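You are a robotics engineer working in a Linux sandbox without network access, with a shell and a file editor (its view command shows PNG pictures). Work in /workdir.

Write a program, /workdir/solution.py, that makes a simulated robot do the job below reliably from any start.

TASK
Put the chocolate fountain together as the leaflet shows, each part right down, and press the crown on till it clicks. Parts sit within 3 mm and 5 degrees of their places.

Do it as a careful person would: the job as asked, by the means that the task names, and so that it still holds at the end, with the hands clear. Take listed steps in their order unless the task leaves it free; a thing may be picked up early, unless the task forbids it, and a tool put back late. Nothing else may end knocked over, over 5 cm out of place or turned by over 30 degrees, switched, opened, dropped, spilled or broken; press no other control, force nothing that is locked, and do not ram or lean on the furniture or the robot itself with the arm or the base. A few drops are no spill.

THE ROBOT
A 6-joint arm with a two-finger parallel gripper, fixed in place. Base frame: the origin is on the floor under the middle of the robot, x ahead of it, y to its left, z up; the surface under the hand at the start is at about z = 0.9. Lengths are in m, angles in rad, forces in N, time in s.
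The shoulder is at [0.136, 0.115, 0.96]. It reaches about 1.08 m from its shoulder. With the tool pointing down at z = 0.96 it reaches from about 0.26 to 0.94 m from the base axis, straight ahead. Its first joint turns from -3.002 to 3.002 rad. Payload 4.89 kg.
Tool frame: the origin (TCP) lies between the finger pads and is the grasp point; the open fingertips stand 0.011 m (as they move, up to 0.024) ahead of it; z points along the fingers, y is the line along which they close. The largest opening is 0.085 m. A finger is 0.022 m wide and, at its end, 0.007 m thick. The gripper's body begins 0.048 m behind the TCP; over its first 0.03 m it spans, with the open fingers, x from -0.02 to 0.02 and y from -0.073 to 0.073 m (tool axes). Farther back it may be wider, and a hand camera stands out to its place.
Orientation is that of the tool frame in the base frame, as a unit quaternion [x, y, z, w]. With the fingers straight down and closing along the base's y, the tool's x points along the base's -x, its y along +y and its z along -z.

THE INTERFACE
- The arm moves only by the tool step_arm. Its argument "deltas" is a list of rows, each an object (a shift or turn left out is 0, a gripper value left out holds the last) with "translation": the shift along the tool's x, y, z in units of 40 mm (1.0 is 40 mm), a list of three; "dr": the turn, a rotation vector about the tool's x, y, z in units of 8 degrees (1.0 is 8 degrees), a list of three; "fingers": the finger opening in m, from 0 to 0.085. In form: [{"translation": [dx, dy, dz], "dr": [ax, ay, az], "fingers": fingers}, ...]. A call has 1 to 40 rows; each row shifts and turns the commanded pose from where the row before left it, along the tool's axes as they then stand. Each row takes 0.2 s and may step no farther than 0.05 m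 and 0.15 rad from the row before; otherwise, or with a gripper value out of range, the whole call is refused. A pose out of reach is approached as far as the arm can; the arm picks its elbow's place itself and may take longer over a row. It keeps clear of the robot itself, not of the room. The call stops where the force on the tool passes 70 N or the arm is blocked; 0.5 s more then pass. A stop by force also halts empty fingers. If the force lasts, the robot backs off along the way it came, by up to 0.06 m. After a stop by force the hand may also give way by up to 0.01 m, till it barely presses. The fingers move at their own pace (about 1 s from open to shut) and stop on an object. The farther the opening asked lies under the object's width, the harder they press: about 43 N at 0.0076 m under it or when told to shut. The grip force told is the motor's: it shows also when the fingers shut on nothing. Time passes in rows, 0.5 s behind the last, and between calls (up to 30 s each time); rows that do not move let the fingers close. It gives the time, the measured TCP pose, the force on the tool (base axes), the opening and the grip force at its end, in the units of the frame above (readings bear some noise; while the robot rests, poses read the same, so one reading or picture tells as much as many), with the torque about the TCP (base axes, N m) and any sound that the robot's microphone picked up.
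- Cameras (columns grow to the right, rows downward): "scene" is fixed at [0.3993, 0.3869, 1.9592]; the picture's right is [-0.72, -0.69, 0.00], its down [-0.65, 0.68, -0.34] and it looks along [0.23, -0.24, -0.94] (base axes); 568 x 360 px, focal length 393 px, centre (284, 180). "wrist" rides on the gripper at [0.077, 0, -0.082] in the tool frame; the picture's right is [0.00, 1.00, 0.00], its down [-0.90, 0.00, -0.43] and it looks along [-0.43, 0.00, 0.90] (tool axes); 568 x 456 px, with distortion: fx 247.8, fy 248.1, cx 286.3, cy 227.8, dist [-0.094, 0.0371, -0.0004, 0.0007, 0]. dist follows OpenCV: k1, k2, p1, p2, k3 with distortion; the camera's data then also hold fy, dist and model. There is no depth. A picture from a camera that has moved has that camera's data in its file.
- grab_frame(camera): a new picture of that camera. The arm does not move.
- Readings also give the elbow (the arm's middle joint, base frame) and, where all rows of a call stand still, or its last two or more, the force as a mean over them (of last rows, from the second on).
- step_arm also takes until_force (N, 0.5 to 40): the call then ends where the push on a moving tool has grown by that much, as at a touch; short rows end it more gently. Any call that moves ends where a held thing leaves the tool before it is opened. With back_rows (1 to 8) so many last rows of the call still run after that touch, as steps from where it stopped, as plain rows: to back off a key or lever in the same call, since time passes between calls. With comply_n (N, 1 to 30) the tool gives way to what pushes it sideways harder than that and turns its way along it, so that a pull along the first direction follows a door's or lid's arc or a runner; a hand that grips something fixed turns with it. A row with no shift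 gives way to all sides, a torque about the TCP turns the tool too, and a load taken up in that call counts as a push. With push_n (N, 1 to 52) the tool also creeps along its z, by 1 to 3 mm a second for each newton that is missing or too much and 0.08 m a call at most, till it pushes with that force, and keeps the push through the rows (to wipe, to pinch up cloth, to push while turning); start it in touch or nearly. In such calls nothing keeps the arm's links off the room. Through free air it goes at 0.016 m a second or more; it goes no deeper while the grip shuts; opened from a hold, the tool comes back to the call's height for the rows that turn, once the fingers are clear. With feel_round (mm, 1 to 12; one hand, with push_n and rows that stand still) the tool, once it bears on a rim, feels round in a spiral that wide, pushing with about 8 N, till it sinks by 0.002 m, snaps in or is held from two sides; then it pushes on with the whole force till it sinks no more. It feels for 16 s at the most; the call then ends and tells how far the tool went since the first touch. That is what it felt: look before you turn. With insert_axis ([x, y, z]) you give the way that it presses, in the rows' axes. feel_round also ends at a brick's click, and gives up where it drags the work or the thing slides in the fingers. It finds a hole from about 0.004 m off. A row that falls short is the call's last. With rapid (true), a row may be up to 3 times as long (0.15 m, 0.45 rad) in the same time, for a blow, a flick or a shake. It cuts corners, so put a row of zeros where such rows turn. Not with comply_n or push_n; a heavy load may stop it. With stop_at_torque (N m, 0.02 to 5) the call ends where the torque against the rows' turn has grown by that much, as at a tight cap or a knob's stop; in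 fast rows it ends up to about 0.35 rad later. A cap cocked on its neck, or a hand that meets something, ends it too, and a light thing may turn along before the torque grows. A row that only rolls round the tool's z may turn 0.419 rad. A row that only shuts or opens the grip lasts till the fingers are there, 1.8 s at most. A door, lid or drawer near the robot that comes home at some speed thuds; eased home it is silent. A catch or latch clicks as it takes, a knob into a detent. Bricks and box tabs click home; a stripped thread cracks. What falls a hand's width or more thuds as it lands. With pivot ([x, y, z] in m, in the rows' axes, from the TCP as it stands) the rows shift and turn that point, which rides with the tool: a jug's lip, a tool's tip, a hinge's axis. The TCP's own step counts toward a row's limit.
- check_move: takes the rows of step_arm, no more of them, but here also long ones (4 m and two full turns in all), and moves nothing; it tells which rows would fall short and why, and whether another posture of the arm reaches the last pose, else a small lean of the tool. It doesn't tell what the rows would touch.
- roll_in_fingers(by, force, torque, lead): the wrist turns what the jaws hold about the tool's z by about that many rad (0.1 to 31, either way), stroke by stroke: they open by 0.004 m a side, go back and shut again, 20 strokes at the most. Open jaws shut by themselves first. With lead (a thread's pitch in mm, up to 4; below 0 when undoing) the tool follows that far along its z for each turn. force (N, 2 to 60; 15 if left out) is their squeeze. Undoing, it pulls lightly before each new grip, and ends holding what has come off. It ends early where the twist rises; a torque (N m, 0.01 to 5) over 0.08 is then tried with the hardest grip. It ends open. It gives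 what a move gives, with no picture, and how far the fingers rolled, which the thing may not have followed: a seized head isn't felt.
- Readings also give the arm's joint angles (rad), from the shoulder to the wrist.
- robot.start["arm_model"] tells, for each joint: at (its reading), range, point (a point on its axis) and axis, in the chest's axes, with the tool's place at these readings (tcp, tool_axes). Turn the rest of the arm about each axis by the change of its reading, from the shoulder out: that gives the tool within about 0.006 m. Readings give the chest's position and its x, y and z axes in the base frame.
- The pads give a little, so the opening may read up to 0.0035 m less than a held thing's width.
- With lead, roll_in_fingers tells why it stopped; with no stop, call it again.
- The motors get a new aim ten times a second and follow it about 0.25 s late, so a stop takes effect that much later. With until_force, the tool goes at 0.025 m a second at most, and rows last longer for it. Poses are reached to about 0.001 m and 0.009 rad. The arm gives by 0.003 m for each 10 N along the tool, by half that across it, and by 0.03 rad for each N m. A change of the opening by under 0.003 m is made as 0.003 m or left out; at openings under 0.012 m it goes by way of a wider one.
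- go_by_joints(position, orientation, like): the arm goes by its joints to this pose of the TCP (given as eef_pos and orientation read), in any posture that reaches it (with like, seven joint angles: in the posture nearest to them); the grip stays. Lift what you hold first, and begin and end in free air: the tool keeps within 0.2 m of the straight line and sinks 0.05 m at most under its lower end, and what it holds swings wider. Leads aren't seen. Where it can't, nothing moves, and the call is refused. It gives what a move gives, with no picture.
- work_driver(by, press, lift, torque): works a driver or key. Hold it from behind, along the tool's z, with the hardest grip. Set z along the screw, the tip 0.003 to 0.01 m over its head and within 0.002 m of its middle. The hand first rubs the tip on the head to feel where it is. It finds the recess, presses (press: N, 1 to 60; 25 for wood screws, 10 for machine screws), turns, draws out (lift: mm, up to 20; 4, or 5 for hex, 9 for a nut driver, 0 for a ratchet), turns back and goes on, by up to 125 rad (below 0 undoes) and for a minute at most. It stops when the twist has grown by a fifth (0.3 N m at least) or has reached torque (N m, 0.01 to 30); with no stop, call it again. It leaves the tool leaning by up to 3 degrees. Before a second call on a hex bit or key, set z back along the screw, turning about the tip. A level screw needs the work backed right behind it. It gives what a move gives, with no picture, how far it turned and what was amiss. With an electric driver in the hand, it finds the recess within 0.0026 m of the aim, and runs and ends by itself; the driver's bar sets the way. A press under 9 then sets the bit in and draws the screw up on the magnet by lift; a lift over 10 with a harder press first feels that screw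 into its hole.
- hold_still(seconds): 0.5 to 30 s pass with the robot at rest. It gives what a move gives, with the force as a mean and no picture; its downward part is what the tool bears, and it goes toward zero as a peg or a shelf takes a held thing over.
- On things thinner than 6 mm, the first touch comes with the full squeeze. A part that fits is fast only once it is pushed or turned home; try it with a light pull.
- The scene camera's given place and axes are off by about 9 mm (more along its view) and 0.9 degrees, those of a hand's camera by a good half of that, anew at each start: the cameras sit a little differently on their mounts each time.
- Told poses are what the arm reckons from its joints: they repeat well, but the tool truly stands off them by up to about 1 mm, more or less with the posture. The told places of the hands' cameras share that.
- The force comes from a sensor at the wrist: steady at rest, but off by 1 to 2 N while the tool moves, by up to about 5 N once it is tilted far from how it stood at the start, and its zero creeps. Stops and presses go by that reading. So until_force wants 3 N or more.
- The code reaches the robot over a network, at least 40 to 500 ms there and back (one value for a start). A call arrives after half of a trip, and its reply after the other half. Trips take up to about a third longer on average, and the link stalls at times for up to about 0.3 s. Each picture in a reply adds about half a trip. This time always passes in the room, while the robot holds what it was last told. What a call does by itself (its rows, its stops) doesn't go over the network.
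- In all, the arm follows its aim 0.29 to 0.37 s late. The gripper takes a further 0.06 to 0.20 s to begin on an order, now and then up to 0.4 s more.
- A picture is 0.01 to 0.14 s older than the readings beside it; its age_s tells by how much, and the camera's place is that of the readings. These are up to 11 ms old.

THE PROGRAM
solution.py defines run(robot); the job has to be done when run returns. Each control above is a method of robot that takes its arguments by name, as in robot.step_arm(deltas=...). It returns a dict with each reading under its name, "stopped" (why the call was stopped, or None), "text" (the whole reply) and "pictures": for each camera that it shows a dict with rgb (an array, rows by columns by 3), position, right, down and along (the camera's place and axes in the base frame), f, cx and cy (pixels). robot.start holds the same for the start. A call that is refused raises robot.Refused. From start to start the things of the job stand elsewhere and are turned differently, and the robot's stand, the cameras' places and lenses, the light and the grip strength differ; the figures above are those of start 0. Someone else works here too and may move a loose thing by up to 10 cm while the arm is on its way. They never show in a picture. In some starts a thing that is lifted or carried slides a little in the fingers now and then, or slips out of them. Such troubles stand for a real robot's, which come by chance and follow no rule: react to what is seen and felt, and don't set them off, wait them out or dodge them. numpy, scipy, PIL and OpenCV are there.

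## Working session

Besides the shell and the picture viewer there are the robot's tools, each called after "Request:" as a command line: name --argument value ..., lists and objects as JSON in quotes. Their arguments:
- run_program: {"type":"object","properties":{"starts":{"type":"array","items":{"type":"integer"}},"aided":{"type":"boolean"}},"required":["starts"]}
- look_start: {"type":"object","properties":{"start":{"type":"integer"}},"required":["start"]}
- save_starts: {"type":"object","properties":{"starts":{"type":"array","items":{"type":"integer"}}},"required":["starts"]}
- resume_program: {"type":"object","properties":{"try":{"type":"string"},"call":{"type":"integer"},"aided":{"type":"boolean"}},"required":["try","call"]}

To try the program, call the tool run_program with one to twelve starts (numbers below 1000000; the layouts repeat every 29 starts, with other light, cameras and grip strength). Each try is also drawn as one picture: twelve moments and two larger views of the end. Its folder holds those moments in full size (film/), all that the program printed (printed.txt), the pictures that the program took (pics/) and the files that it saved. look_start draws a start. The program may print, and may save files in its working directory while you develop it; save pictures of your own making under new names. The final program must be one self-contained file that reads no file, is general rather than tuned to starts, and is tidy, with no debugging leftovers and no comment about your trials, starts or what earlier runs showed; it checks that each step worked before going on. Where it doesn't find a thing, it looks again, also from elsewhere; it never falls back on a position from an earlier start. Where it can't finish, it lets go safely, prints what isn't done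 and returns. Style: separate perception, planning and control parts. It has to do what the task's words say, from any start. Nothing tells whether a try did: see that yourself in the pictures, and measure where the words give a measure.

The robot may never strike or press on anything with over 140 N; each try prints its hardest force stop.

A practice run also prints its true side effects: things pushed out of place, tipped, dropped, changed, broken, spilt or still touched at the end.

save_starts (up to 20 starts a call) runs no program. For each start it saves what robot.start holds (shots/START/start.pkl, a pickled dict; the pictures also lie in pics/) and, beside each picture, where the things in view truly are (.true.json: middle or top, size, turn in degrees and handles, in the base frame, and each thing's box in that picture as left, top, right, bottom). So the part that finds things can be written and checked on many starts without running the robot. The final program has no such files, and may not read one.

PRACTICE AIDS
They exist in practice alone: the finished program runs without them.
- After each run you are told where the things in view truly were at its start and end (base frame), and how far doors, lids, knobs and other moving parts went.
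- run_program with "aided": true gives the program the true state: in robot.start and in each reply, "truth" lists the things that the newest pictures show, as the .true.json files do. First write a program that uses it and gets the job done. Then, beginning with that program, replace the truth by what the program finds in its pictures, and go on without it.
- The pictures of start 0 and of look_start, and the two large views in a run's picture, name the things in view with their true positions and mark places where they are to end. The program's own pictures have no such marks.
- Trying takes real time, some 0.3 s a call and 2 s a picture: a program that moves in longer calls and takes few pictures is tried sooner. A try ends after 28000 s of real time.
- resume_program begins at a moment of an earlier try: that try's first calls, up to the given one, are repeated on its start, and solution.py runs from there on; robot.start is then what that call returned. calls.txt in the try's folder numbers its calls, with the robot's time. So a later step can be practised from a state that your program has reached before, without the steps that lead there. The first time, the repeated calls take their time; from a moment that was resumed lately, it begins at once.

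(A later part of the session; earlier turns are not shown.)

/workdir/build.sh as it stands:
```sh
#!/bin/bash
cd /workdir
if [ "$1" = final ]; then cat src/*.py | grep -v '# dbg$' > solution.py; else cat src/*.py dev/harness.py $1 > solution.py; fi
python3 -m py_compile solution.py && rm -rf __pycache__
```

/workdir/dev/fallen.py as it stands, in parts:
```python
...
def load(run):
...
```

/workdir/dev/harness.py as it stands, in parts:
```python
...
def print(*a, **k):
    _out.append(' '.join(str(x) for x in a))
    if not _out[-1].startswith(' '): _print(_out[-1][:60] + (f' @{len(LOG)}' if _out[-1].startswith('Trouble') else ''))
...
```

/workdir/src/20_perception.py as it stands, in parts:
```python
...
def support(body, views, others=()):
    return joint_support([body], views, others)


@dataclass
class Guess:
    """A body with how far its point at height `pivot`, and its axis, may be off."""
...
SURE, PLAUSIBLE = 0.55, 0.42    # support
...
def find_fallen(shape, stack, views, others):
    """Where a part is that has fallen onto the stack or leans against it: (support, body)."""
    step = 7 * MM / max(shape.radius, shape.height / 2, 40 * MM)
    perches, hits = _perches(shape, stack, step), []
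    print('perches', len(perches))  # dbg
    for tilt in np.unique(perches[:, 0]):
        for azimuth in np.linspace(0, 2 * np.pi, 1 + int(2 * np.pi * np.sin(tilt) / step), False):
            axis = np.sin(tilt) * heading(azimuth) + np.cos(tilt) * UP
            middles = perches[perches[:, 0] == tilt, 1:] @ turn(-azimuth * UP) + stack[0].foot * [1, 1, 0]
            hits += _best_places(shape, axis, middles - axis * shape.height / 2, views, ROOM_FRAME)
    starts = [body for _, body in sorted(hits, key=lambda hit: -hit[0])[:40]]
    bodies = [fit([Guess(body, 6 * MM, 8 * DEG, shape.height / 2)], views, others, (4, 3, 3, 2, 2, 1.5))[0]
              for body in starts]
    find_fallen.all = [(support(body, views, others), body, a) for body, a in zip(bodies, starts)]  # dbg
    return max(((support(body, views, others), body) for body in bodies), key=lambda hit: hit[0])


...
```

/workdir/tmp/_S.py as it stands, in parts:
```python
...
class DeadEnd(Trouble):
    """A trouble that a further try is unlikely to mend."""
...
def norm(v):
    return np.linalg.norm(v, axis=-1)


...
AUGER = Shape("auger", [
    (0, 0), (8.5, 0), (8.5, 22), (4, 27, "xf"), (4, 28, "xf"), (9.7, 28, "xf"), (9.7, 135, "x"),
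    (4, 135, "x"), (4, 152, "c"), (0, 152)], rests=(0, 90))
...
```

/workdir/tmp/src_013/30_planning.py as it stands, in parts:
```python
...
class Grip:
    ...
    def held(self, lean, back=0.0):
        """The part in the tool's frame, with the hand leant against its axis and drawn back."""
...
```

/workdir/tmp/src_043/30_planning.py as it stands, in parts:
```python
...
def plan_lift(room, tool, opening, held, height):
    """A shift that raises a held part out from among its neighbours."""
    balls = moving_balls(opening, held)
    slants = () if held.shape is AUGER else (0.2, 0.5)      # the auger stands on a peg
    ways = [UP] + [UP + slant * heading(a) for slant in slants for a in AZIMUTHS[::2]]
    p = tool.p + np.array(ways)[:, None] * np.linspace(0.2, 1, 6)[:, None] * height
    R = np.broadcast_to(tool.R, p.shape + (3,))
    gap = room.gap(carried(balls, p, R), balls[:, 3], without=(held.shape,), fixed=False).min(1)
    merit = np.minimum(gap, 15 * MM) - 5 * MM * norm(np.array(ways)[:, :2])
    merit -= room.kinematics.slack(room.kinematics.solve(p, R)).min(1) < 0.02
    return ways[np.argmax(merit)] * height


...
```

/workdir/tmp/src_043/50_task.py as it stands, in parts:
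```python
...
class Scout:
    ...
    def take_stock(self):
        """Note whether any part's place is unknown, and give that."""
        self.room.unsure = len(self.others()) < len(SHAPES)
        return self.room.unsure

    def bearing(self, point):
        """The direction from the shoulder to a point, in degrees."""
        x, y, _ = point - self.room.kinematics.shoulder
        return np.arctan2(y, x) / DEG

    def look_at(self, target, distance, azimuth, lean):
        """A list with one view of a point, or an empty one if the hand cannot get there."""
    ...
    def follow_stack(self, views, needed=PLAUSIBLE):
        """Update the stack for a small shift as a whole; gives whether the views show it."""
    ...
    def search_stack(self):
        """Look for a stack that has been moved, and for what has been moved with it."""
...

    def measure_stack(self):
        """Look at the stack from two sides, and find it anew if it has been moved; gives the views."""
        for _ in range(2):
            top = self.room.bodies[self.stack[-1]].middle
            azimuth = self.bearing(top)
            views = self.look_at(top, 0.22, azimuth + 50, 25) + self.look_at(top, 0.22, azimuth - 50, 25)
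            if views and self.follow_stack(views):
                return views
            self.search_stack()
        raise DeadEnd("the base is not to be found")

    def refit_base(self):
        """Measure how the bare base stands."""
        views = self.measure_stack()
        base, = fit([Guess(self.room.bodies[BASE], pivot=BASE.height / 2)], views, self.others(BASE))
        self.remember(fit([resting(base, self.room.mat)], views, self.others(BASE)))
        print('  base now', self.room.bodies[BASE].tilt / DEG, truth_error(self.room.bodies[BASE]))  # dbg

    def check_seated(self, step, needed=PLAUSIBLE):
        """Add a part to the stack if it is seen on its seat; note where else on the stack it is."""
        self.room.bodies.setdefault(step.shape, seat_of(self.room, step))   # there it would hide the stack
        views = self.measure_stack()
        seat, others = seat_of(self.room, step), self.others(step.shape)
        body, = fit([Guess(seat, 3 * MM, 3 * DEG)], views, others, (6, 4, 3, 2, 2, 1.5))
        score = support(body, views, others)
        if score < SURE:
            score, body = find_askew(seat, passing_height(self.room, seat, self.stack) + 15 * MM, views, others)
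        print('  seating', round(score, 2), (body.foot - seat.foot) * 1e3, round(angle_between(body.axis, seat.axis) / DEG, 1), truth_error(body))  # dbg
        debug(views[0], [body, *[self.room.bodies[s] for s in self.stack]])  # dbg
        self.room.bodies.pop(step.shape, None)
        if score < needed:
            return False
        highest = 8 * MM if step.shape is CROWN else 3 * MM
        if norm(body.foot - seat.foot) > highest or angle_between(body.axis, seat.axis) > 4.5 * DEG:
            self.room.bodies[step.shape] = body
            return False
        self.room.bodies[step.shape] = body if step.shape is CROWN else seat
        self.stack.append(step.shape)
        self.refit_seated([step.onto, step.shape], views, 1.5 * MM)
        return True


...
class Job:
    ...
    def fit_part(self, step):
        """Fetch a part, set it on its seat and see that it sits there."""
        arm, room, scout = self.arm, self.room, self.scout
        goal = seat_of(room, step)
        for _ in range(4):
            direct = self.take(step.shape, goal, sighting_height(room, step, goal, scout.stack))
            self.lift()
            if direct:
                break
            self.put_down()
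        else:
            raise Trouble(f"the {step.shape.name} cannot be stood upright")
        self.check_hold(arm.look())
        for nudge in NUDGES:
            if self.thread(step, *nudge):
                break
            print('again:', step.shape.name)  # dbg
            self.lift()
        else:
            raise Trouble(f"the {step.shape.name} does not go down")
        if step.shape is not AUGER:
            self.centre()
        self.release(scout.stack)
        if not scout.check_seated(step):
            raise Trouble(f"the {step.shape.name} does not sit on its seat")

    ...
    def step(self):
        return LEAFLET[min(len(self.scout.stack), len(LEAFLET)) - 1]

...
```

```bash
cd /workdir; python3 - <<'EOF'
import re
p='src/50_task.py'; s=open(p).read()
old=s[s.index('    def measure_stack(self):'):s.index('    def refit_base(self):')]
new='''    def measure_stack(self):
        """Look at the stack from two sides, and find it anew if it has been moved; gives the views."""
        for _ in range(2):
            top = self.room.bodies[self.stack[-1]].middle
            azimuth = self.bearing(top)
            for distance, lean in ((0.22, 25), (0.3, 55)):      # a part that lies on it may hide it from above
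                views = [view for side in (50, -50) for view in self.look_at(top, distance, azimuth + side, lean)]
                if views and self.follow_stack(views):
                    return views
            self.search_stack()
        raise DeadEnd("the base is not to be found")

'''
s=s.replace(old,new)
s=s.replace('''    def check_seated(self, step, needed=PLAUSIBLE):
        """Add a part to the stack if it is seen on its seat; note where else on the stack it is."""
''','''    def check_seated(self, step, needed=PLAUSIBLE, lost=False):
        """Add a part to the stack if it is seen on its seat; note where else on the stack it is."""
''')
s=s.replace('''views, others)
        print('  seating',''','''views, others)
        if score < SURE and lost:
            fallen = find_fallen(step.shape, [self.room.bodies[shape] for shape in self.stack], views, others)
            score, body = max((score, body), fallen, key=lambda hit: hit[0])
        print('  seating',''')
s=s.replace('''            scout.check_seated(step)
            scout.take_stock()''','''            scout.check_seated(step, lost=True)
            scout.take_stock()''')
open(p,'w').write(s)
p='src/20_perception.py'; s=open(p).read()
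s=s.replace("    print('perches', len(perches))  # dbg\n","")
s=s.replace("    find_fallen.all = [(support(body, views, others), body, a) for body, a in zip(bodies, starts)]  # dbg\n","")
open(p,'w').write(s)
p='src/30_planning.py'; s=open(p).read()
s=s.replace("slants = () if held.shape is AUGER else (0.2, 0.5)      # the auger stands on a peg","slants = () if held.shape is AUGER else (0.2, 0.5, 1, 2)    # the auger stands on a peg")
open(p,'w').write(s)
EOF
grep -n "lost" src/50_task.py; ls runs | tail -15; cat runs/044_start13/dbg.txt | grep -v "^  lower\|^     " | sed -n 1,90p | cut -c1-170
```

```text
214:    def check_seated(self, step, needed=PLAUSIBLE, lost=False):
223:        if score < SURE and lost:
556:            scout.check_seated(step, lost=True)
042_start275
042_start282
042_start284
042_start286
043_start282
044_start0
044_start1
044_start10
044_start11
044_start13
044_start14
044_start3
044_start4
044_start6
044_start7
 base [np.float64(0.81), np.float64(0.84), np.float64(0.8), 0.0, np.float64(0.89), np.float64(0.84), np.float64(0.87), np.float64(0.87)]
 mount [ 1.23 -0.8  -9.55  0.45 -0.09 -0.45]
 basin
  refit basin 0.83 [0.45 0.15 0.05] 0.1 TRUTH [0.15 0.69 0.73] 0.1/0
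  grip lean -40 z [ 0.62 -0.17 -0.77] True
  refit basin 0.82 [-0.62 -0.19  0.12] 0.0 TRUTH [-0.47  0.5   0.86] 0.0/0
  at grip [-0.37 -0.03  0.29] [-0.4 -0.4  0.1]
  closed 37.6 [-0.3  -0.23  0.4 ]
  held [-0.92  0.38 -0.21] 0.4 0.71 0.82  open 37.6 TRUTH [0.31 0.45 0.24] 0.2/0 #0 @28
 [call 29 stopped: stopped in row 15: the held thing left the tool; the commanded pose is]
Trouble: stopped in row 15: the held thing left the tool; the commanded pose is now the measured one.
  stack 0.7 [ 0.63 -0.42] TRUTH [-0.   -0.12  0.55] 0.0/0
  seating 0.23 [5.22 5.37 1.13] 29.4 TRUTH [ -41.29 -202.96   69.42] 29.4/0 #1 @36
gone: upper tower
 search ['basin', 'upper tower']
  flipped 0.55 0.26
  refit upper tower 0.55 [-0.1   0.34  0.3 ] 95.0 TRUTH [-0.58  0.83  0.56] 95.0/95
 basin
  refit basin 0.85 [-0.03 -0.05  0.37] 0.0 TRUTH [-0.52 -0.23  0.67] 0.0/0
  grip lean -40 z [-0.32  0.56 -0.77] True
  refit basin 0.88 [ 0.28 -0.38 -0.51] 0.1 TRUTH [-0.24 -0.61  0.16] 0.1/0
  at grip [-0.09 -0.02 -0.51] [-0.4  0.9 -0.2]
  closed 38.9 [-0.38  1.11  0.1 ]
  held [-0.4  -0.46 -0.22] 0.7 0.81 0.86  open 38.9 TRUTH [ 0.27 -0.05 -0.64] 0.1/0 #2 @61
  place cost 0.46 z [-0.17  0.62 -0.77]
  held [-0.3  -0.34 -0.61] 0.4 0.88 0.91  open 38.9 TRUTH [-0.25 -0.66  0.25] 0.3/0 #3 @64
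  stack 0.74 [-0.27 -0.34] TRUTH [-0.28 -0.46  0.55] 0.0/0
  held [ 0.03 -0.1   0.34] 0.3 0.83 0.84  open 38.9 TRUTH [-0.25 -0.86  0.15] 0.3/0 #4 @67
  height -0.3 tilt 0.3
  centre [-0.02 -0.61] [-0.7  0.2  0.4]
  centred [ 0.22 -0.46] [-0.7  0.4 -0.3]
  stack 0.63 [0.03 0.61] TRUTH [-0.3   0.1   0.54] 0.0/0
  seating 0.88 [-0.05 -0.    0.45] 0.4 TRUTH [-0.29  0.21  0.99] 0.4/0 #5 @78
 auger
  refit auger 0.66 [-0.1   0.06 -0.02] 0.0 TRUTH [-0.25  0.05  0.04] 0.0/0
  grip lean 15 z [ 0.18 -0.18 -0.97] True
  refit auger 0.73 [0.1  0.09 0.01] 0.1 TRUTH [-0.16  0.15  0.04] 0.1/0
  at grip [-0.32  0.07  0.93] [0.  0.4 0.5]
  closed 19.6 [0.03 0.42 0.59]
  held [-0.33 -0.33 -0.33] 0.4 0.71 0.81  open 19.6 TRUTH [0.12 0.51 0.04] 0.3/0 #6 @90
  place cost 0.12 z [ 0.18 -0.18 -0.97]
  held [-0.69 -0.02  0.19] 0.5 0.4 0.44  open 19.6 TRUTH [-0.03  0.52 -0.66] 0.1/0 #7 @92
  stack 0.84 [ 0.08 -0.58] TRUTH [-0.26 -0.54  0.6 ] 0.1/0
  held [-0.5  -0.12  0.1 ] 0.4 0.35 0.4  open 19.6 TRUTH [-0.02  0.65  0.24] 0.2/0 #8 @95
  stack 0.86 [ 0.15 -0.07] TRUTH [-0.26 -0.59  0.58] 0.1/0
  height -0.4 tilt 0.2
  stack 0.87 [0.01 0.61] TRUTH [-0.24 -0.01  0.59] 0.1/0
  seating 0.56 [-0.53 -0.03  0.24] 0.1 TRUTH [-1.06 -0.04  0.32] 0.2/0 #9 @105
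 lower tower
  flipped 0.72 0.6
  refit lower tower 0.72 [-0.25  0.2  -0.03] 0.0 TRUTH [-0.26  0.21 -0.04] 0.0/0
  grip lean -50 z [-0.    0.77 -0.64] True
  flipped 0.82 0.74
  refit lower tower 0.82 [ 0.03 -0.33 -0.13] 0.0 TRUTH [-0.23 -0.12 -0.17] 0.0/0
  at grip [-0.37  0.14  0.6 ] [-0.3  0.2  0.7]
  closed 45.6 [-0.27  0.08  0.79]
  held [-0.39 -0.4   0.14] 0.2 0.8 0.83  open 45.6 TRUTH [ 0.6  -0.42  0.03] 0.0/0 #10 @116
  place cost 0.14 z [ 0.    0.77 -0.64]
  held [ 0.31 -0.77 -0.  ] 0.3 0.77 0.8  open 45.6 TRUTH [-0.37 -0.22 -0.03] 0.3/0 #11 @118
  stack 0.35 [-0.49  0.69] TRUTH [-0.47  0.84  0.62] 0.1/0
  held [-0.23  0.69 -0.11] 0.4 0.69 0.68  open 45.6 TRUTH [-0.49 -0.3  -0.38] 0.3/1 #12 @121
  stack 0.77 [ 0.48 -1.39] TRUTH [ 0.51 -1.24  0.62] 0.1/0
  height -0.2 tilt 0.3
  centre [ 0.26 -0.5 ] [0.  0.2 0.9]
  centre [ 0.36 -0.5 ] [-0.4  0.   0.2]
  centred [ 0.44 -0.57] [-1.9  1.6  0. ]
  stack 0.91 [-0.55  0.92] TRUTH [-0.04 -0.31  0.62] 0.1/0
  seating 0.56 [ 0.5  -0.94  0.79] 0.1 TRUTH [-0.91 -0.05  1.14] 0.2/0 #13 @134
 large tier
  flipped 0.76 0.42
  refit large tier 0.76 [-0.01  0.47 -0.03] 0.0 TRUTH [0.32 0.21 0.5 ] 0.0/0
  grip lean -50 z [ 0.38  0.66 -0.64] True
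  flipped 0.8 0.33
  refit large tier 0.8 [-0.41 -0.44  0.06] 0.0 TRUTH [-0.09 -0.23  0.56] 0.0/0
  at grip [-0.28 -0.5   0.14] [ 0.3 -0.4 -0.4]
  closed 52.0 [ 0.37 -0.52  1.75]
  held [0.26 0.02 0.06] 0.1 0.77 0.79  open 52.0 TRUTH [-0.58 -0.21  0.46] 0.1/0 #14 @144
Trouble: DROP large tier 55: r111 h26 t156.
  stack 0.85 [-0.53  0.8 ] TRUTH [-0.58  0.49  0.62] 0.1/0
  seating 0.29 [-4.36 -2.22 25.5 ] 6.8 TRUTH [-92.72  67.62 122.36] 6.8/156 #15 @155
 search ['large tier']
  flipped 0.48 0.62
  refit large tier 0.62 [4.67 4.31 4.47] 159.3 TRUTH [-4.39 -1.18  6.07] 159.3/156
 large tier
  flipped 0.76 0.6
  refit large tier 0.76 [ 3.57  2.5  -8.05] 159.1 TRUTH [-0.82  1.32 -1.98] 159.1/156
  grip lean -125 z [ 0.61  0.35 -0.71] False
  flipped 0.75 0.27
  refit large tier 0.75 [-0.07 -0.81  3.12] 155.6 TRUTH [-0.89  0.51  1.14] 155.6/156
  at grip [-0.31  0.31  1.08] [ 0.2 -0.4 -0.1]
```

```bash
cd /workdir; cat runs/044_start13/dbg.txt | grep -v "^  lower\|^     " | sed -n 91,150p | cut -c1-150; sed -i 's/^    def check_seated(self, step, needed=PLAUSIBLE, lost=False):$/&/' src/50_task.py; sed -n 210,240p src/50_task.py
```

```text
  closed 4.3 [ 0.06 -0.44 -0.05]
  park [ 0.62 -0.06  0.97] tilt 52 z [ 0.67  0.67 -0.33] #16 @187 #17 @189
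 search ['large tier']
  flipped 0.71 0.2
  refit large tier 0.71 [ 0.67  0.36 -0.53] 1.3 TRUTH [ 0.66 -0.07 -0.22] 1.3/0
  grip lean -50 z [-0.03  0.75 -0.66] True
  flipped 0.76 0.22
  refit large tier 0.76 [ 0.06 -0.49 -0.18] 1.1 TRUTH [ 0.72 -0.56 -0.4 ] 1.1/0
  at grip [-0.05  0.27 -0.13] [-1.1 -0.2  0.3]
  closed 52.8 [-0.49  0.45  2.22]
  held [ 0.21 -0.4  -0.58] 1.0 0.8 0.84  open 52.8 TRUTH [ 0.07 -0.   -0.81] 1.2/0 #18 @218
  place cost 0.1 z [-0.2   0.74 -0.64]
  held [-0.83 -0.27  0.01] 1.4 0.63 0.72  open 52.4 TRUTH [-0.02 -0.03 -1.25] 1.3/1 #19 @221
  stack 0.31 [-8.63  7.77] TRUTH [-9.21  8.26  0.62] 0.1/0
  held [ 0.42 -0.08 -1.35] 0.2 0.72 0.78  open 52.4 TRUTH [-0.23  0.46 -0.96] 0.4/1 #20 @224
  stack 0.37 [-4.69  2.39] TRUTH [-5.27  2.88  0.62] 0.1/0
Trouble: the stack does not show where it was.
  held [ 0.64  0.02 -1.33] 0.3 0.77 0.78  open 52.4 TRUTH [-0.34  0.14 -1.47] 0.4/1 #21 @227
  park [0.68 0.36 0.96] tilt 1 z [ 0.38  0.65 -0.66]
  held [ 0.13  0.06 -1.82] 0.2 0.71 0.88  open 52.4 TRUTH [-0.36  1.02 -0.55] 0.8/1 #22 @229
  stack 0.35 [-3.33  4.76] 
  search stack 0.52 4 [-6.78  5.35] TRUTH [-7.35  5.83  0.62] 0.1/0
  mat Mat(centre=array([0.79, 0.16]), azimuth=np.float64(0.008726646259971648)) [0.86 0.01 0.91]
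  stack 0.44 [-0.15  0.29] 
 large tier
  flipped 0.74 0.26
  refit large tier 0.74 [ 0.17 -0.2   0.61] 0.0 TRUTH [-0.4   0.67  0.46] 0.0/0
  grip lean -50 z [ 0.74 -0.2  -0.64] True
  flipped 0.82 0.23
  refit large tier 0.82 [-0.89 -0.36  0.07] 0.0 TRUTH [-1.3   0.31  0.54] 0.0/0
  at grip [-0.37  0.12  0.16] [-0.7  0.2 -0.1]
  closed 52.4 [-0.61  0.4  -0.02]
  held [-0.2   0.64  0.69] 0.5 0.77 0.83  open 52.4 TRUTH [-0.9   0.4   0.74] 0.0/0 #23 @261
  place cost 0.11 z [ 0.66 -0.38 -0.65]
  held [0.33 0.89 0.51] 0.3 0.76 0.83  open 52.4 TRUTH [-0.94  0.42  0.48] 0.4/0 #24 @263
  stack 0.42 [-2.96  1.09] TRUTH [-10.47   7.21   0.62] 0.1/0
  held [-1.86  0.26  1.99] 0.6 0.71 0.82  open 52.0 TRUTH [ 0.37 -1.2   0.72] 0.1/8 #25 @266
  stack 0.45 [-0.11 -0.1 ] TRUTH [-7.61  6.03  0.62] 0.1/0
Trouble: the stack does not show where it was.
  held [-2.31  0.06  0.14] 7.4 0.49 0.83 SLID open 52.0 TRUTH [-0.78 -0.63 -2.33] 7.5/9 #26 @269
  park [0.68 0.37 0.96] tilt 0 z [ 0.81 -0.22 -0.55]
  held [ 0.81 -0.44 -1.11] 0.6 0.82 0.85  open 52.0 TRUTH [-0.46 -0.81 -2.37] 0.2/1 #27 @271
  stack 0.47 [0.45 0.1 ] 
 large tier
  flipped 0.74 0.28
  refit large tier 0.74 [0.05 0.56 1.84] 0.0 TRUTH [-0.17  0.34  0.46] 0.0/0
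  grip lean -50 z [ 0.74 -0.2  -0.64] True
  flipped 0.81 0.24
  refit large tier 0.81 [-0.83 -0.01  0.09] 0.0 TRUTH [-1.    0.33  0.55] 0.0/0
  at grip [ 0.25 -0.04 -0.  ] [-0.5 -0.3  0.2]
  closed 52.0 [-0.56 -0.28  0.32]
  held [0.32 0.29 0.12] 0.5 0.79 0.82  open 52.0 TRUTH [-0.94  0.19 -0.15] 0.3/0 #28 @292
  place cost 0.11 z [ 0.66 -0.38 -0.64]
  held [0.3  0.68 0.31] 0.3 0.78 0.85  open 52.0 TRUTH [-0.92  0.17  0.39] 0.2/0 #29 @295
  stack 0.48 [-0.62  0.48] TRUTH [-7.67  6.69  0.62] 0.1/0
  held [-0.82  0.16  1.33] 0.2 0.8 0.79  open 51.6 TRUTH [-0.5  -0.69 -0.01] 0.2/5 #30 @298
  stack 0.47 [-0.9   0.05] TRUTH [-7.95  6.27  0.62] 0.1/0
Trouble: the stack does not show where it was.
  held [-0.05 -0.31 -1.42] 5.0 0.61 0.86  open 51.6 TRUTH [-0.62 -0.63 -0.21] 0.2/5 #31 @301
  park [0.68 0.37 0.96] tilt 0 z [ 0.74 -0.2  -0.65]
        base, = fit([Guess(self.room.bodies[BASE], pivot=BASE.height / 2)], views, self.others(BASE))
        self.remember(fit([resting(base, self.room.mat)], views, self.others(BASE)))
        print('  base now', self.room.bodies[BASE].tilt / DEG, truth_error(self.room.bodies[BASE]))  # dbg

    def check_seated(self, step, needed=PLAUSIBLE, lost=False):
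        """Add a part to the stack if it is seen on its seat; note where else on the stack it is."""
        self.room.bodies.setdefault(step.shape, seat_of(self.room, step))   # there it would hide the stack
        views = self.measure_stack()
        seat, others = seat_of(self.room, step), self.others(step.shape)
        body, = fit([Guess(seat, 3 * MM, 3 * DEG)], views, others, (6, 4, 3, 2, 2, 1.5))
        score = support(body, views, others)
        if score < SURE:
            score, body = find_askew(seat, passing_height(self.room, seat, self.stack) + 15 * MM, views, others)
        if score < SURE and lost:
            fallen = find_fallen(step.shape, [self.room.bodies[shape] for shape in self.stack], views, others)
            score, body = max((score, body), fallen, key=lambda hit: hit[0])
        print('  seating', round(score, 2), (body.foot - seat.foot) * 1e3, round(angle_between(body.axis, seat.axis) / DEG, 1), truth_error(body))  # dbg
        debug(views[0], [body, *[self.room.bodies[s] for s in self.stack]])  # dbg
        self.room.bodies.pop(step.shape, None)
        if score < needed:
            return False
        highest = 8 * MM if step.shape is CROWN else 3 * MM
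        if norm(body.foot - seat.foot) > highest or angle_between(body.axis, seat.axis) > 4.5 * DEG:
            self.room.bodies[step.shape] = body
            return False
        self.room.bodies[step.shape] = body if step.shape is CROWN else seat
        self.stack.append(step.shape)
        self.refit_seated([step.onto, step.shape], views, 1.5 * MM)
        return True
```

```bash
cd /workdir; ./build.sh final; awk 'length>120{print FILENAME": "FNR": "length}' solution.py; ./build.sh; cd dev; time python3 dry.py 600 630 2>&1 | tail -5; cd ..; ./build.sh dev/x_over.py; nproc
```

```text
625 OK  337 12s slips 7  [] []
626 OK  238 8s slips 2  [] []
627 OK  205 6s slips 0  [] []
628 OK  281 8s slips 4  [] []
629 OK  202 7s slips 0  [] []
2
real	3m59.638s
user	3m41.403s
sys	0m0.484s
```

Request:
run_program --starts '[1,6,7,10,13]' --aided true

```text
start 1: the program ran to its end; ended at 904 s after 418 calls; force stops 0; side effects: none; picture: runs/045_start1/film.png
truly, at the start (base frame, m): fountain base middle [0.699, 0.154, 0.958], turned -78.0 degrees; fountain basin middle [0.734, 0.476, 0.925], turned -178.0 degrees; auger middle [0.785, 0.02, 0.984], turned -90.0 degrees; lower tower middle [0.585, 0.0, 0.953], turned 148.0 degrees; upper tower middle [0.836, 0.256, 0.957], turned -156.0 degrees; large tier middle [0.785, -0.115, 0.925], turned -90.0 degrees; medium tier middle [0.632, -0.13, 0.924], turned -132.0 degrees; small tier middle [0.546, 0.257, 0.921], turned -79.0 degrees; fountain crown middle [0.549, 0.537, 0.917], turned -79.0 degrees
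truly, at the end (base frame, m): fountain base middle [0.699, 0.154, 0.958], turned -78.0 degrees; fountain basin middle [0.699, 0.153, 0.995], turned 167.0 degrees; lower tower middle [0.7, 0.153, 1.026], turned -111.0 degrees; upper tower middle [0.7, 0.154, 1.106], turned -140.0 degrees; large tier middle [0.7, 0.153, 1.031], turned -75.0 degrees; medium tier middle [0.701, 0.154, 1.076], turned -162.0 degrees; small tier middle [0.7, 0.153, 1.117], turned -117.0 degrees; fountain crown middle [0.7, 0.154, 1.156], turned -162.0 degrees
truly, parts that move: salad spinner lid turns from 0 (shut) to 100 (open) degrees: -0 at the start, -0 to -0 on the way, -0 at the end; spinner basket turns from 0 (shut) to 360 (open) degrees: 0 at the start, 0 to 0 on the way, 0 at the end; salad spinner crank turns from 0 (shut) to 360 (open) degrees: 0 at the start, 0 to 0 on the way, 0 at the end
[call 59 heard: thud]
Trouble: DROP auger 15: r147 h10 t90. @61
Trouble: the lower tower has been moved. @143
[call 175 heard: thud, thud]
Trouble: DROP lower tower 35: r257 h18 t87. @177
Trouble: the stack does not show where it was. @221
Trouble: DROP crown 4: r0 h249 t0. @396
The fountain is put together and its crown has clicked.

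start 6: the program ran to its end; ended at 1314 s after 508 calls; force stops 0; side effects: none; picture: runs/045_start6/film.png
truly, at the start (base frame, m): fountain base middle [0.847, 0.218, 0.958], turned -15.0 degrees; fountain basin middle [0.851, 0.476, 0.925], turned 14.0 degrees; auger middle [0.885, 0.02, 0.984], turned -90.0 degrees; lower tower middle [0.794, 0.001, 0.953], turned 12.0 degrees; upper tower middle [0.672, 0.42, 0.957], turned -144.0 degrees; large tier middle [0.885, -0.115, 0.925], turned -90.0 degrees; medium tier middle [0.735, -0.138, 0.924], turned 171.0 degrees; small tier middle [0.674, 0.308, 0.922], turned -115.0 degrees; fountain crown middle [0.68, 0.532, 0.919], turned 165.0 degrees
truly, at the end (base frame, m): fountain base middle [0.847, 0.218, 0.958], turned -15.0 degrees; fountain basin middle [0.847, 0.218, 0.995], turned -3.0 degrees; auger middle [0.817, 0.198, 1.006], turned -157.0 degrees; lower tower middle [0.794, 0.001, 0.953], turned 12.0 degrees; upper tower middle [0.672, 0.42, 0.957], turned -144.0 degrees; large tier middle [0.885, -0.115, 0.925], turned -90.0 degrees; medium tier middle [0.735, -0.138, 0.924], turned 171.0 degrees; small tier middle [0.674, 0.308, 0.922], turned -115.0 degrees; fountain crown middle [0.68, 0.532, 0.919], turned 165.0 degrees
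truly, parts that move: salad spinner lid turns from 0 (shut) to 100 (open) degrees: -0 at the start, -0 to -0 on the way, -0 at the end; salad spinner crank turns from 0 (shut) to 360 (open) degrees: 0 at the start, 0 to 0 on the way, 0 at the end; spinner basket turns from 0 (shut) to 360 (open) degrees: 0 at the start, 0 to 0 on the way, 0 at the end
Trouble: DROP basin 15: r12 h97 t12. @33
Trouble: DROP auger 80: r36 h98 t105. @139
gone: auger
Trouble: the auger is not to be found. @290
Trouble: the auger is not to be found. @396
Trouble: the auger is not to be found. @504
Giving up: the auger is not to be found.
Not done: set on the auger, set on the lower tower, set on t

start 7: the program ran to its end; ended at 836 s after 393 calls; force stops 0; side effects: none; picture: runs/045_start7/film.png
truly, at the start (base frame, m): fountain base middle [0.677, 0.33, 0.958], turned -110.0 degrees; fountain basin middle [0.802, 0.629, 0.925], turned -91.0 degrees; auger middle [0.821, 0.209, 0.984], turned -91.0 degrees; lower tower middle [0.752, 0.489, 0.953], turned -168.0 degrees; upper tower middle [0.647, 0.601, 0.957], turned -91.0 degrees; large tier middle [0.819, 0.074, 0.925], turned -91.0 degrees; medium tier middle [0.651, 0.135, 0.924], turned -86.0 degrees; small tier middle [0.655, 0.501, 0.922], turned -91.0 degrees; fountain crown middle [0.611, 0.698, 0.919], turned -156.0 degrees
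truly, at the end (base frame, m): fountain base middle [0.677, 0.33, 0.958], turned -110.0 degrees; fountain basin middle [0.677, 0.33, 0.995], turned -104.0 degrees; auger middle [0.676, 0.329, 1.066], turned 168.0 degrees; upper tower middle [0.676, 0.33, 1.106], turned -106.0 degrees; large tier middle [0.676, 0.33, 1.031], turned -76.0 degrees; medium tier middle [0.677, 0.33, 1.076], turned -86.0 degrees; small tier middle [0.676, 0.33, 1.117], turned -91.0 degrees; fountain crown middle [0.676, 0.33, 1.156], turned -58.0 degrees
truly, parts that move: salad spinner lid turns from 0 (shut) to 100 (open) degrees: -0 at the start, -0 to -0 on the way, -0 at the end; spinner basket turns from 0 (shut) to 360 (open) degrees: 0 at the start, 0 to 0 on the way, 0 at the end; salad spinner crank turns from 0 (shut) to 360 (open) degrees: 0 at the start, 0 to 0 on the way, 0 at the end
Trouble: DROP basin 15: r0 h87 t0. @35
[call 57 heard: thud]
Trouble: DROP auger 4: r134 h10 t90. @59
Trouble: the small tier has been moved. @232
[call 291 heard: thud]
Trouble: DROP crown 35: r202 h11 t180. @293
gone: crown
The fountain is put together and its crown has clicked.

start 10: the program ran to its end; ended at 1792 s after 756 calls; force stops 0; side effects: none; picture: runs/045_start10/film.png
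truly, at the start (base frame, m): fountain base middle [0.73, 0.16, 0.958], turned 167.0 degrees; fountain basin middle [0.86, 0.44, 0.925], turned -90.0 degrees; auger middle [0.885, 0.02, 0.984], turned -90.0 degrees; lower tower middle [0.889, 0.267, 0.953], turned 109.0 degrees; upper tower middle [0.727, 0.393, 0.957], turned 16.0 degrees; large tier middle [0.83, -0.101, 0.925], turned -33.0 degrees; medium tier middle [0.648, -0.101, 0.923], turned -2.0 degrees; small tier middle [0.715, 0.31, 0.922], turned -90.0 degrees; fountain crown middle [0.728, 0.515, 0.919], turned 175.0 degrees
truly, at the end (base frame, m): fountain base middle [0.73, 0.16, 0.958], turned 167.0 degrees; fountain basin middle [0.73, 0.16, 0.995], turned -55.0 degrees; auger middle [0.73, 0.161, 1.066], turned -93.0 degrees; upper tower middle [0.73, 0.159, 1.106], turned 1.0 degrees; large tier middle [0.73, 0.159, 1.031], turned -16.0 degrees; medium tier middle [0.73, 0.159, 1.076], turned -5.0 degrees; small tier middle [0.73, 0.159, 1.117], turned -106.0 degrees; fountain crown middle [0.709, 0.978, 0.921], turned -149.0 degrees
truly, parts that move: salad spinner lid turns from 0 (shut) to 100 (open) degrees: -0 at the start, -0 to -0 on the way, -0 at the end; salad spinner crank turns from 0 (shut) to 360 (open) degrees: 0 at the start, 0 to 0 on the way, 0 at the end; spinner basket turns from 0 (shut) to 360 (open) degrees: 0 at the start, 0 to 0 on the way, 0 at the end
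Trouble: DROP basin 55: r100 h55 t39. @32
Trouble: DROP auger 35: r34 h149 t0. @138
Trouble: the medium tier has been moved. @304
[call 390 heard: thud]
Trouble: DROP crown 4: r819 h13 t72. @392
Trouble: the crown is not to be found. @509
Trouble: the crown is not to be found. @630
Trouble: the crown is not to be found. @751
Giving up: the crown is not to be found.
Not done: set on the crown, press the crown on.

start 13: the program ran to its end; ended at 1746 s after 747 calls; force stops 0; side effects: fountain crown on the floor; picture: runs/045_start13/film.png
truly, at the start (base frame, m): fountain base middle [0.698, 0.114, 0.958], turned 168.0 degrees; fountain basin middle [0.865, 0.484, 0.925], turned -90.0 degrees; auger middle [0.86, 0.01, 0.984], turned -90.0 degrees; lower tower middle [0.869, 0.086, 0.953], turned 35.0 degrees; upper tower middle [0.73, 0.28, 0.957], turned 156.0 degrees; large tier middle [0.864, -0.135, 0.925], turned 11.0 degrees; medium tier middle [0.691, -0.209, 0.924], turned 158.0 degrees; small tier middle [0.904, 0.274, 0.922], turned 106.0 degrees; fountain crown middle [0.687, 0.562, 0.916], turned 133.0 degrees
truly, at the end (base frame, m): fountain base middle [0.698, 0.114, 0.958], turned 168.0 degrees; fountain basin middle [0.698, 0.114, 0.995], turned -110.0 degrees; upper tower middle [0.698, 0.114, 1.106], turned 140.0 degrees; large tier middle [0.699, 0.114, 1.031], turned 150.0 degrees; medium tier middle [0.698, 0.115, 1.076], turned -171.0 degrees; small tier middle [0.699, 0.114, 1.117], turned 105.0 degrees
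truly, parts that move: salad spinner lid turns from 0 (shut) to 100 (open) degrees: -0 at the start, -0 to -0 on the way, -0 at the end; spinner basket turns from 0 (shut) to 360 (open) degrees: 0 at the start, 0 to 0 on the way, 0 at the end; salad spinner crank turns from 0 (shut) to 360 (open) degrees: 0 at the start, 0 to 0 on the way, 0 at the end
Trouble: DROP basin 15: r1 h87 t0. @33
Trouble: the lower tower does not sit on its seat. @94
Trouble: the lower tower does not sit on its seat. @130
Trouble: the lower tower does not sit on its seat. @165
Trouble: DROP large tier 55: r67 h121 t121. @217
[call 441 heard: thud]
Trouble: stopped in row 8: the held thing left the tool; the @441
[call 442 heard: thud, thud]
Trouble: the crown is not to be found. @542
Trouble: the crown is not to be found. @641
Trouble: the crown is not to be found. @742
Giving up: the crown is not to be found.
Not done: set on the crown, press the crown on.
```

```bash
cd /workdir; echo 13; grep -v "^  lower\|^     " runs/045_start13/dbg.txt | grep -n "seating\|Trouble\|stack\|height" | sed -n 1,32p | cut -c1-150; echo; grep -v "^  lower\|^     " runs/045_start13/dbg.txt | grep -B9 -A6 "left the tool; the commanded pose is now" | cut -c1-150; echo 6; grep -v "^  lower\|^     " runs/045_start6/dbg.txt | grep -A26 "DROP auger" | cut -c1-150
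```

```text
13
10:Trouble: DROP basin 15: r1 h87 t0.
11:  stack 0.63 [ 0.63 -0.17] TRUTH [0.01 0.12 0.51] 0.0/0
12:  seating 0.88 [-0.42  0.56  0.5 ] 0.5 TRUTH [-0.34  0.81  1.01] 0.5/0 #1 @40
22:  stack 0.87 [-0.07 -0.02] TRUTH [-0.14  0.02  0.52] 0.1/0
24:  stack 0.86 [-0.03 -0.08] TRUTH [-0.35 -0.16  0.51] 0.1/0
25:  height -0.0 tilt 0.3
26:  stack 0.87 [-0.05  0.57] TRUTH [-0.47  0.32  0.51] 0.1/0
27:  seating 0.59 [-0.39 -0.4   0.42] 0.0 TRUTH [-0.12 -0.05  0.43] 0.1/0 #5 @67
39:  stack 0.3 [-0.01  2.65] TRUTH [0.03 3.   0.55] 0.1/0
41:  stack 0.74 [ 0.44 -1.08] TRUTH [ 0.48 -0.73  0.55] 0.1/0
42:  height 0.1 tilt 0.3
46:  stack 0.9 [0.01 0.01] TRUTH [ 0.49 -0.72  0.55] 0.1/0
47:  seating 0.54 [-0.53 -3.21 -0.92] 2.3 TRUTH [-0.3  -0.47 -0.68] 2.3/0 #9 @94
48:Trouble: the lower tower does not sit on its seat.
49:  stack 0.9 [-0.12 -0.09] TRUTH [ 0.37 -0.8   0.55] 0.1/0
61:  stack 0.36 [1.31 4.16] TRUTH [1.69 3.36 0.55] 0.1/0
63:  stack 0.72 [ 0.01 -0.84] TRUTH [ 0.38 -1.64  0.55] 0.1/0
64:  height 0.2 tilt 0.2
68:  stack 0.9 [0.12 0.82] TRUTH [ 0.5  -0.82  0.55] 0.1/0
69:  seating 0.54 [-0.   -3.47 -0.13] 2.2 TRUTH [-0.84 -1.04 -0.08] 2.2/0 #13 @130
70:Trouble: the lower tower does not sit on its seat.
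71:  stack 0.89 [0.17 0.09] TRUTH [ 0.67 -0.72  0.55] 0.1/0
83:  stack 0.27 [-1.34  3.89] TRUTH [-0.68  3.16  0.55] 0.1/0
85:  stack 0.76 [-0.13 -0.43] TRUTH [ 0.54 -1.16  0.55] 0.1/0
86:  height 0.1 tilt 0.2
90:  stack 0.9 [0.12 0.79] TRUTH [ 0.65 -0.37  0.55] 0.1/0
91:  seating 0.52 [-0.25 -3.62 -0.4 ] 2.6 TRUTH [-0.79 -0.4  -0.52] 2.6/0 #17 @165
92:Trouble: the lower tower does not sit on its seat.
93:  stack 0.91 [ 0.15 -0.21] TRUTH [ 0.8  -0.58  0.55] 0.1/0
105:  stack 0.38 [1.92 4.2 ] TRUTH [2.72 3.62 0.55] 0.1/0
107:  stack 0.78 [-0.47 -0.42] TRUTH [ 0.34 -1.    0.55] 0.1/0
108:  height 0.3 tilt 0.3

  refit crown 0.8 [-0.66 -0.77  1.45] 15.7 TRUTH [-0.23  0.11  0.78] 15.7/16
  grip lean -35 z [-0.17  0.31 -0.94] True
  flipped 0.85 0.37
  refit crown 0.85 [ 0.05 -0.24  0.29] 16.0 TRUTH [-0.18 -0.13  1.07] 16.0/16
  at grip [-0.07  0.01  0.58] [-0.1 -0.2  0.4]
  closed 51.6 [ 0.05  0.43 -0.13]
  held [-0.42 -0.44  0.02] 0.3 0.76 0.82  open 51.6 TRUTH [0.31 0.14 1.68] 16.0/16 #43 @440
 [call 441 stopped: stopped in row 8: the held thing left the tool; the commanded pose is ]
[call 441 heard: thud]
Trouble: stopped in row 8: the held thing left the tool; the commanded pose is now the measured one.
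[call 442 heard: thud, thud]
  stack 0.81 [-0.14 -0.  ] 
  seating 0.27 [-0.43  0.15 -0.07] 1.6  #44 @448
 search ['crown']
 search ['crown']
 search ['crown']
6
Trouble: DROP auger 80: r36 h98 t105.
  stack 0.77 [-0.2   0.06] TRUTH [ 0.04  0.22 -0.14] 0.1/0
  seating 0.13 [-13.18 -34.87  30.31] 30.3 TRUTH [32.74 20.15 79.33] 30.2/105 #8 @146
 search ['auger']
 search ['auger']
 search ['auger']
  stack 0.78 [ 0.06 -0.03] TRUTH [ 0.1   0.2  -0.14] 0.1/0
  seating 0.42 [-25.26 -90.16  38.67] 107.4 TRUTH [ 0.1   2.4  -0.61] 107.3/105 #9 @196
 auger
gone: auger
 search ['auger']
 search ['auger']
 search ['auger']
 search ['auger']
 search ['auger']
 search ['auger']
Trouble: the auger is not to be found.
  stack 0.78 [0.03 0.05] TRUTH [ 0.13  0.25 -0.14] 0.1/0
  seating 0.12 [-15.97 -36.22  36.57] 30.8 TRUTH [30.01 19.58 85.2 ] 30.8/105 #10 @298
 search ['auger']
 search ['auger']
 search ['auger']
  stack 0.79 [-0.15 -0.02] TRUTH [-0.03  0.23 -0.14] 0.1/0
  seating 0.4 [-25.19 -90.21  38.69] 107.6 TRUTH [ 0.27  2.32 -0.86] 107.5/105 #11 @350
 auger
 search ['auger']
 search ['auger']
```

View /workdir/runs/045_start13/film.png

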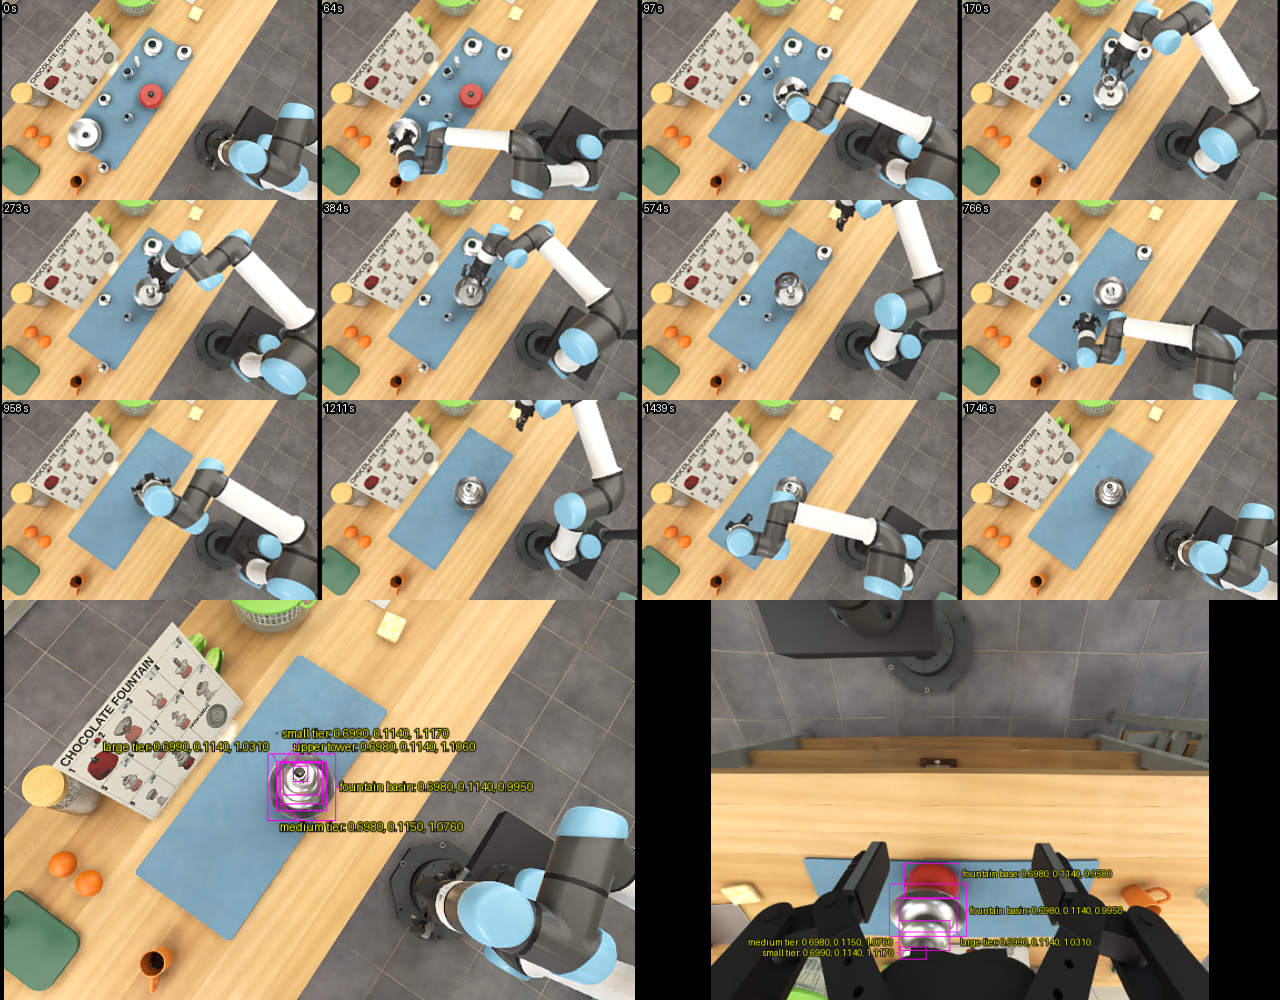

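```bash
cd /workdir; cat dev/slips.py; ls runs | wc -l; ls runs/045_start13; head -c 1500 runs/045_start13/calls.txt
```

```text
import glob,pickle,numpy as np,json,re,os
base={}
for s in range(29):
    d=json.load(open(glob.glob(f'shots/{s}/pics/*scene.true.json')[0]))
    for t in (d if isinstance(d,list) else d.get('things',d)):
        if t['name']=='fountain base': base[s]=np.array(t['centre'])
tries=0;ev=[]
for f in sorted(glob.glob('runs/*/log.pkl')):
    r=int(f[5:8]); s=int(f.split('start')[1].split('/')[0])
    if r<12 or r in(43,) or 32<=r<=39 or s%29 not in base or not os.path.getsize(f): continue
    try: st,L=pickle.load(open(f,'rb'))
    except Exception: continue
    tries+=1
    for i,(n,kw,o) in enumerate(L):
        if 'left the tool' in (o.get('stopped') or ''):
            j=max([k for k in range(i) if L[k][0]=='step_arm' and L[k][1]['deltas'][0].get('fingers')==0] or [0])
            p=np.array(o['eef_pos']); p0=np.array(L[j][2]['eef_pos']); b=base[s%29]
            if not any(L[k][0]=='step_arm' and L[k][1]['deltas'][0].get('fingers',0)>0 for k in range(j,i)):
              ev.append((f[5:-8],round(L[j][2]['opening']*1e3),round(np.linalg.norm((p-b)[:2])*1e3),round((p[2]-.908)*1e3),round(np.linalg.norm(p-p0)*1e3),round(np.linalg.norm((p0-b)[:2])*1e3)))
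print(tries,len(ev))
print(' | '.join(f'{e[0][:3]}_{e[0][9:]} w{e[1]} r{e[2]} h{e[3]} d{e[4]}' for e in ev))
177
calls.txt
dbg.txt
dbg_00.jpg
dbg_01.jpg
dbg_02.jpg
dbg_03.jpg
dbg_04.jpg
dbg_05.jpg
dbg_06.jpg
dbg_07.jpg
dbg_08.jpg
dbg_09.jpg
dbg_10.jpg
dbg_11.jpg
dbg_12.jpg
dbg_13.jpg
dbg_14.jpg
dbg_15.jpg
dbg_16.jpg
dbg_17.jpg
dbg_18.jpg
dbg_19.jpg
dbg_20.jpg
dbg_21.jpg
dbg_22.jpg
dbg_23.jpg
dbg_24.jpg
dbg_25.jpg
dbg_26.jpg
dbg_27.jpg
dbg_28.jpg
dbg_29.jpg
dbg_30.jpg
dbg_31.jpg
dbg_32.jpg
dbg_33.jpg
dbg_34.jpg
dbg_35.jpg
dbg_36.jpg
dbg_37.jpg
dbg_38.jpg
dbg_39.jpg
dbg_40.jpg
dbg_41.jpg
dbg_42.jpg
dbg_43.jpg
dbg_44.jpg
dbg_45.jpg
dbg_46.jpg
dbg_47.jpg
dbg_48.jpg
dbg_49.jpg
film
film.png
log.pkl
pics
printed.txt
solution.py
1 0.1 s grab_frame
2 4.7 s step_arm
3 4.8 s grab_frame
4 7.5 s step_arm
5 7.7 s grab_frame
6 10.2 s step_arm
7 10.3 s grab_frame
8 14.4 s step_arm
9 14.6 s grab_frame
10 20.5 s step_arm
11 20.6 s grab_frame
12 28.0 s step_arm
13 28.1 s grab_frame
14 32.1 s step_arm
15 32.2 s grab_frame
16 35.9 s step_arm
17 36.0 s grab_frame
18 54.9 s step_arm
19 55.9 s step_arm
20 56.0 s grab_frame
21 57.9 s step_arm
22 63.8 s step_arm
23 64.0 s grab_frame
24 65.1 s step_arm
25 67.8 s step_arm
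26 69.4 s step_arm
27 71.2 s step_arm
28 71.3 s grab_frame
29 76.1 s step_arm
30 77.0 s step_arm
31 78.8 s step_arm
32 81.4 s hold_still
33 81.5 s grab_frame
34 83.2 s hold_still
35 85.4 s step_arm
36 86.3 s step_arm
37 91.5 s step_arm
38 91.6 s grab_frame
39 97.0 s step_arm
40 97.1 s grab_frame
41 101.8 s step_arm
42 101.9 s grab_frame
43 106.5 s step_arm
44 106.6 s grab_frame
45 108.7 s step_arm
46 110.5 s step_arm
47 110.7 s grab_frame
48 111.8 s step_arm
49 115.4 s step_arm
50 117.0 s step_arm
51 118.7 s step_arm
52 118.9 s grab_frame
53 122.3 s step_arm
54 122.5 s grab_frame
55 124.0 s step_arm
56 126.2 s step_arm
57 126.3 s grab_frame
58 127.8 s step_arm
59 128.8 s step_arm
60 130.8 s step_arm
61 132.1 s step_arm
62 133.7 s step_arm
63 135.4 s step_arm
64 140.0 s step_arm
65 140.2 s grab_frame
66 145.1 s step_arm
67 145.2 s grab_frame
68 149.3 s step_arm
69 149.4 s grab_frame
70 151.1 s step_arm
71 155.8 s step_arm
72 156.0 s grab_frame
73 157.1 s step_arm
74 159.8 s step_arm
75 162.0 s step_arm
```

```bash
cd /workdir; cat > dev/slips2.py <<'EOF'
import glob,pickle,numpy as np,json,os
tries=0;ev=[]
for f in sorted(glob.glob('runs/*/log.pkl')):
    r=int(f[5:8])
    if r<12 or r in(43,) or 32<=r<=39 or not os.path.getsize(f): continue
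    try: st,L=pickle.load(open(f,'rb'))
    except Exception: continue
    tries+=1
    close=lambda k: L[k][0]=='step_arm' and L[k][1]['deltas'][0].get('fingers')==0
    for i,(n,kw,o) in enumerate(L):
        if 'left the tool' in (o.get('stopped') or ''):
            j=max([k for k in range(i) if close(k)] or [0])
            if any(L[k][0]=='step_arm' and L[k][1]['deltas'][0].get('fingers',0)>0 for k in range(j,i)): continue
            p=np.array(o['eef_pos']); p0=np.array(L[j][2]['eef_pos'])
            nx=[k for k in range(i,len(L)) if close(k)]
            d=np.linalg.norm((np.array(L[nx[0]][2]['eef_pos'])-p)[:2])*1e3 if nx else -1
            ev.append((f[5:8]+'_'+f[14:-8],round(L[j][2]['opening']*1e3),round((p[2]-p0[2])*1e3),round(np.linalg.norm((p-p0)[:2])*1e3),round(d),round(o['clock']-L[j][2]['clock'],1)))
print(tries,len(ev))
for e in sorted(ev,key=lambda e:e[2]): print('%s w%d rise%d far%d moved%d t%s'%e,end=' | ')
EOF
python3 dev/slips2.py
```

```text
95 49
022_13 w44 rise30 far0 moved2 t1.5 | 019_20 w51 rise31 far0 moved1 t1.4 | 042_286 w39 rise33 far0 moved1 t1.6 | 012_5 w52 rise34 far0 moved1 t1.7 | 044_13 w38 rise34 far0 moved4 t1.7 | 012_9 w38 rise35 far0 moved1 t1.8 | 014_17 w53 rise35 far0 moved1 t1.7 | 014_20 w32 rise35 far0 moved1 t1.8 | 014_20 w44 rise35 far0 moved1 t1.9 | 016_47 w46 rise35 far0 moved9 t1.6 | 042_286 w39 rise35 far0 moved1 t1.7 | 044_14 w31 rise35 far0 moved2 t2.3 | 044_14 w31 rise41 far0 moved3 t5.1 | 024_3 w39 rise95 far75 moved56 t3.7 | 042_271 w32 rise95 far438 moved39 t121.4 | 044_3 w4 rise102 far314 moved163 t12.5 | 014_19 w38 rise120 far58 moved51 t4.0 | 042_284 w51 rise134 far14 moved3 t3.5 | 044_13 w38 rise134 far329 moved121 t6.3 | 042_284 w19 rise136 far72 moved40 t3.4 | 044_13 w51 rise140 far256 moved270 t41.4 | 013_13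 w52 rise142 far95 moved46 t3.9 | 012_23 w39 rise145 far86 moved39 t4.7 | 042_271 w20 rise145 far143 moved69 t4.5 | 044_13 w51 rise146 far6 moved10 t3.8 | 021_46 w52 rise147 far64 moved44 t3.7 | 021_9 w31 rise147 far9 moved95 t4.3 | 042_271 w52 rise162 far27 moved34 t4.1 | 016_47 w45 rise163 far23 moved151 t4.1 | 045_13 w52 rise170 far120 moved-1 t4.7 | 025_68 w52 rise173 far57 moved46 t4.8 | 016_47 w44 rise182 far56 moved43 t4.2 | 014_25 w30 rise194 far193 moved163 t6.7 | 023_13 w44 rise194 far21 moved7 t4.1 | 021_46 w50 rise196 far69 moved197 t4.2 | 014_10 w45 rise201 far117 moved59 t4.4 | 025_64 w50 rise209 far75 moved184 t5.4 | 014_10 w44 rise216 far9 moved26 t4.1 | 025_64 w53 rise219 far181 moved44 t5.9 | 013_14 w44 rise227 far16 moved25 t5.2 | 042_270 w51 rise229 far109 moved104 t4.8 | 022_13 w52 rise241 far241 moved-1 t5.8 | 042_282 w53 rise245 far351 moved17 t16.5 | 042_284 w52 rise250 far184 moved33 t5.0 | 014_10 w37 rise256 far146 moved-1 t11.0 | 012_9 w52 rise273 far309 moved-1 t7.0 | 021_46 w52 rise273 far148 moved38 t6.1 | 013_14 w39 rise288 far144 moved82 t6.6 | 021_46 w51 rise302 far84 moved-1 t5.2 | 
```

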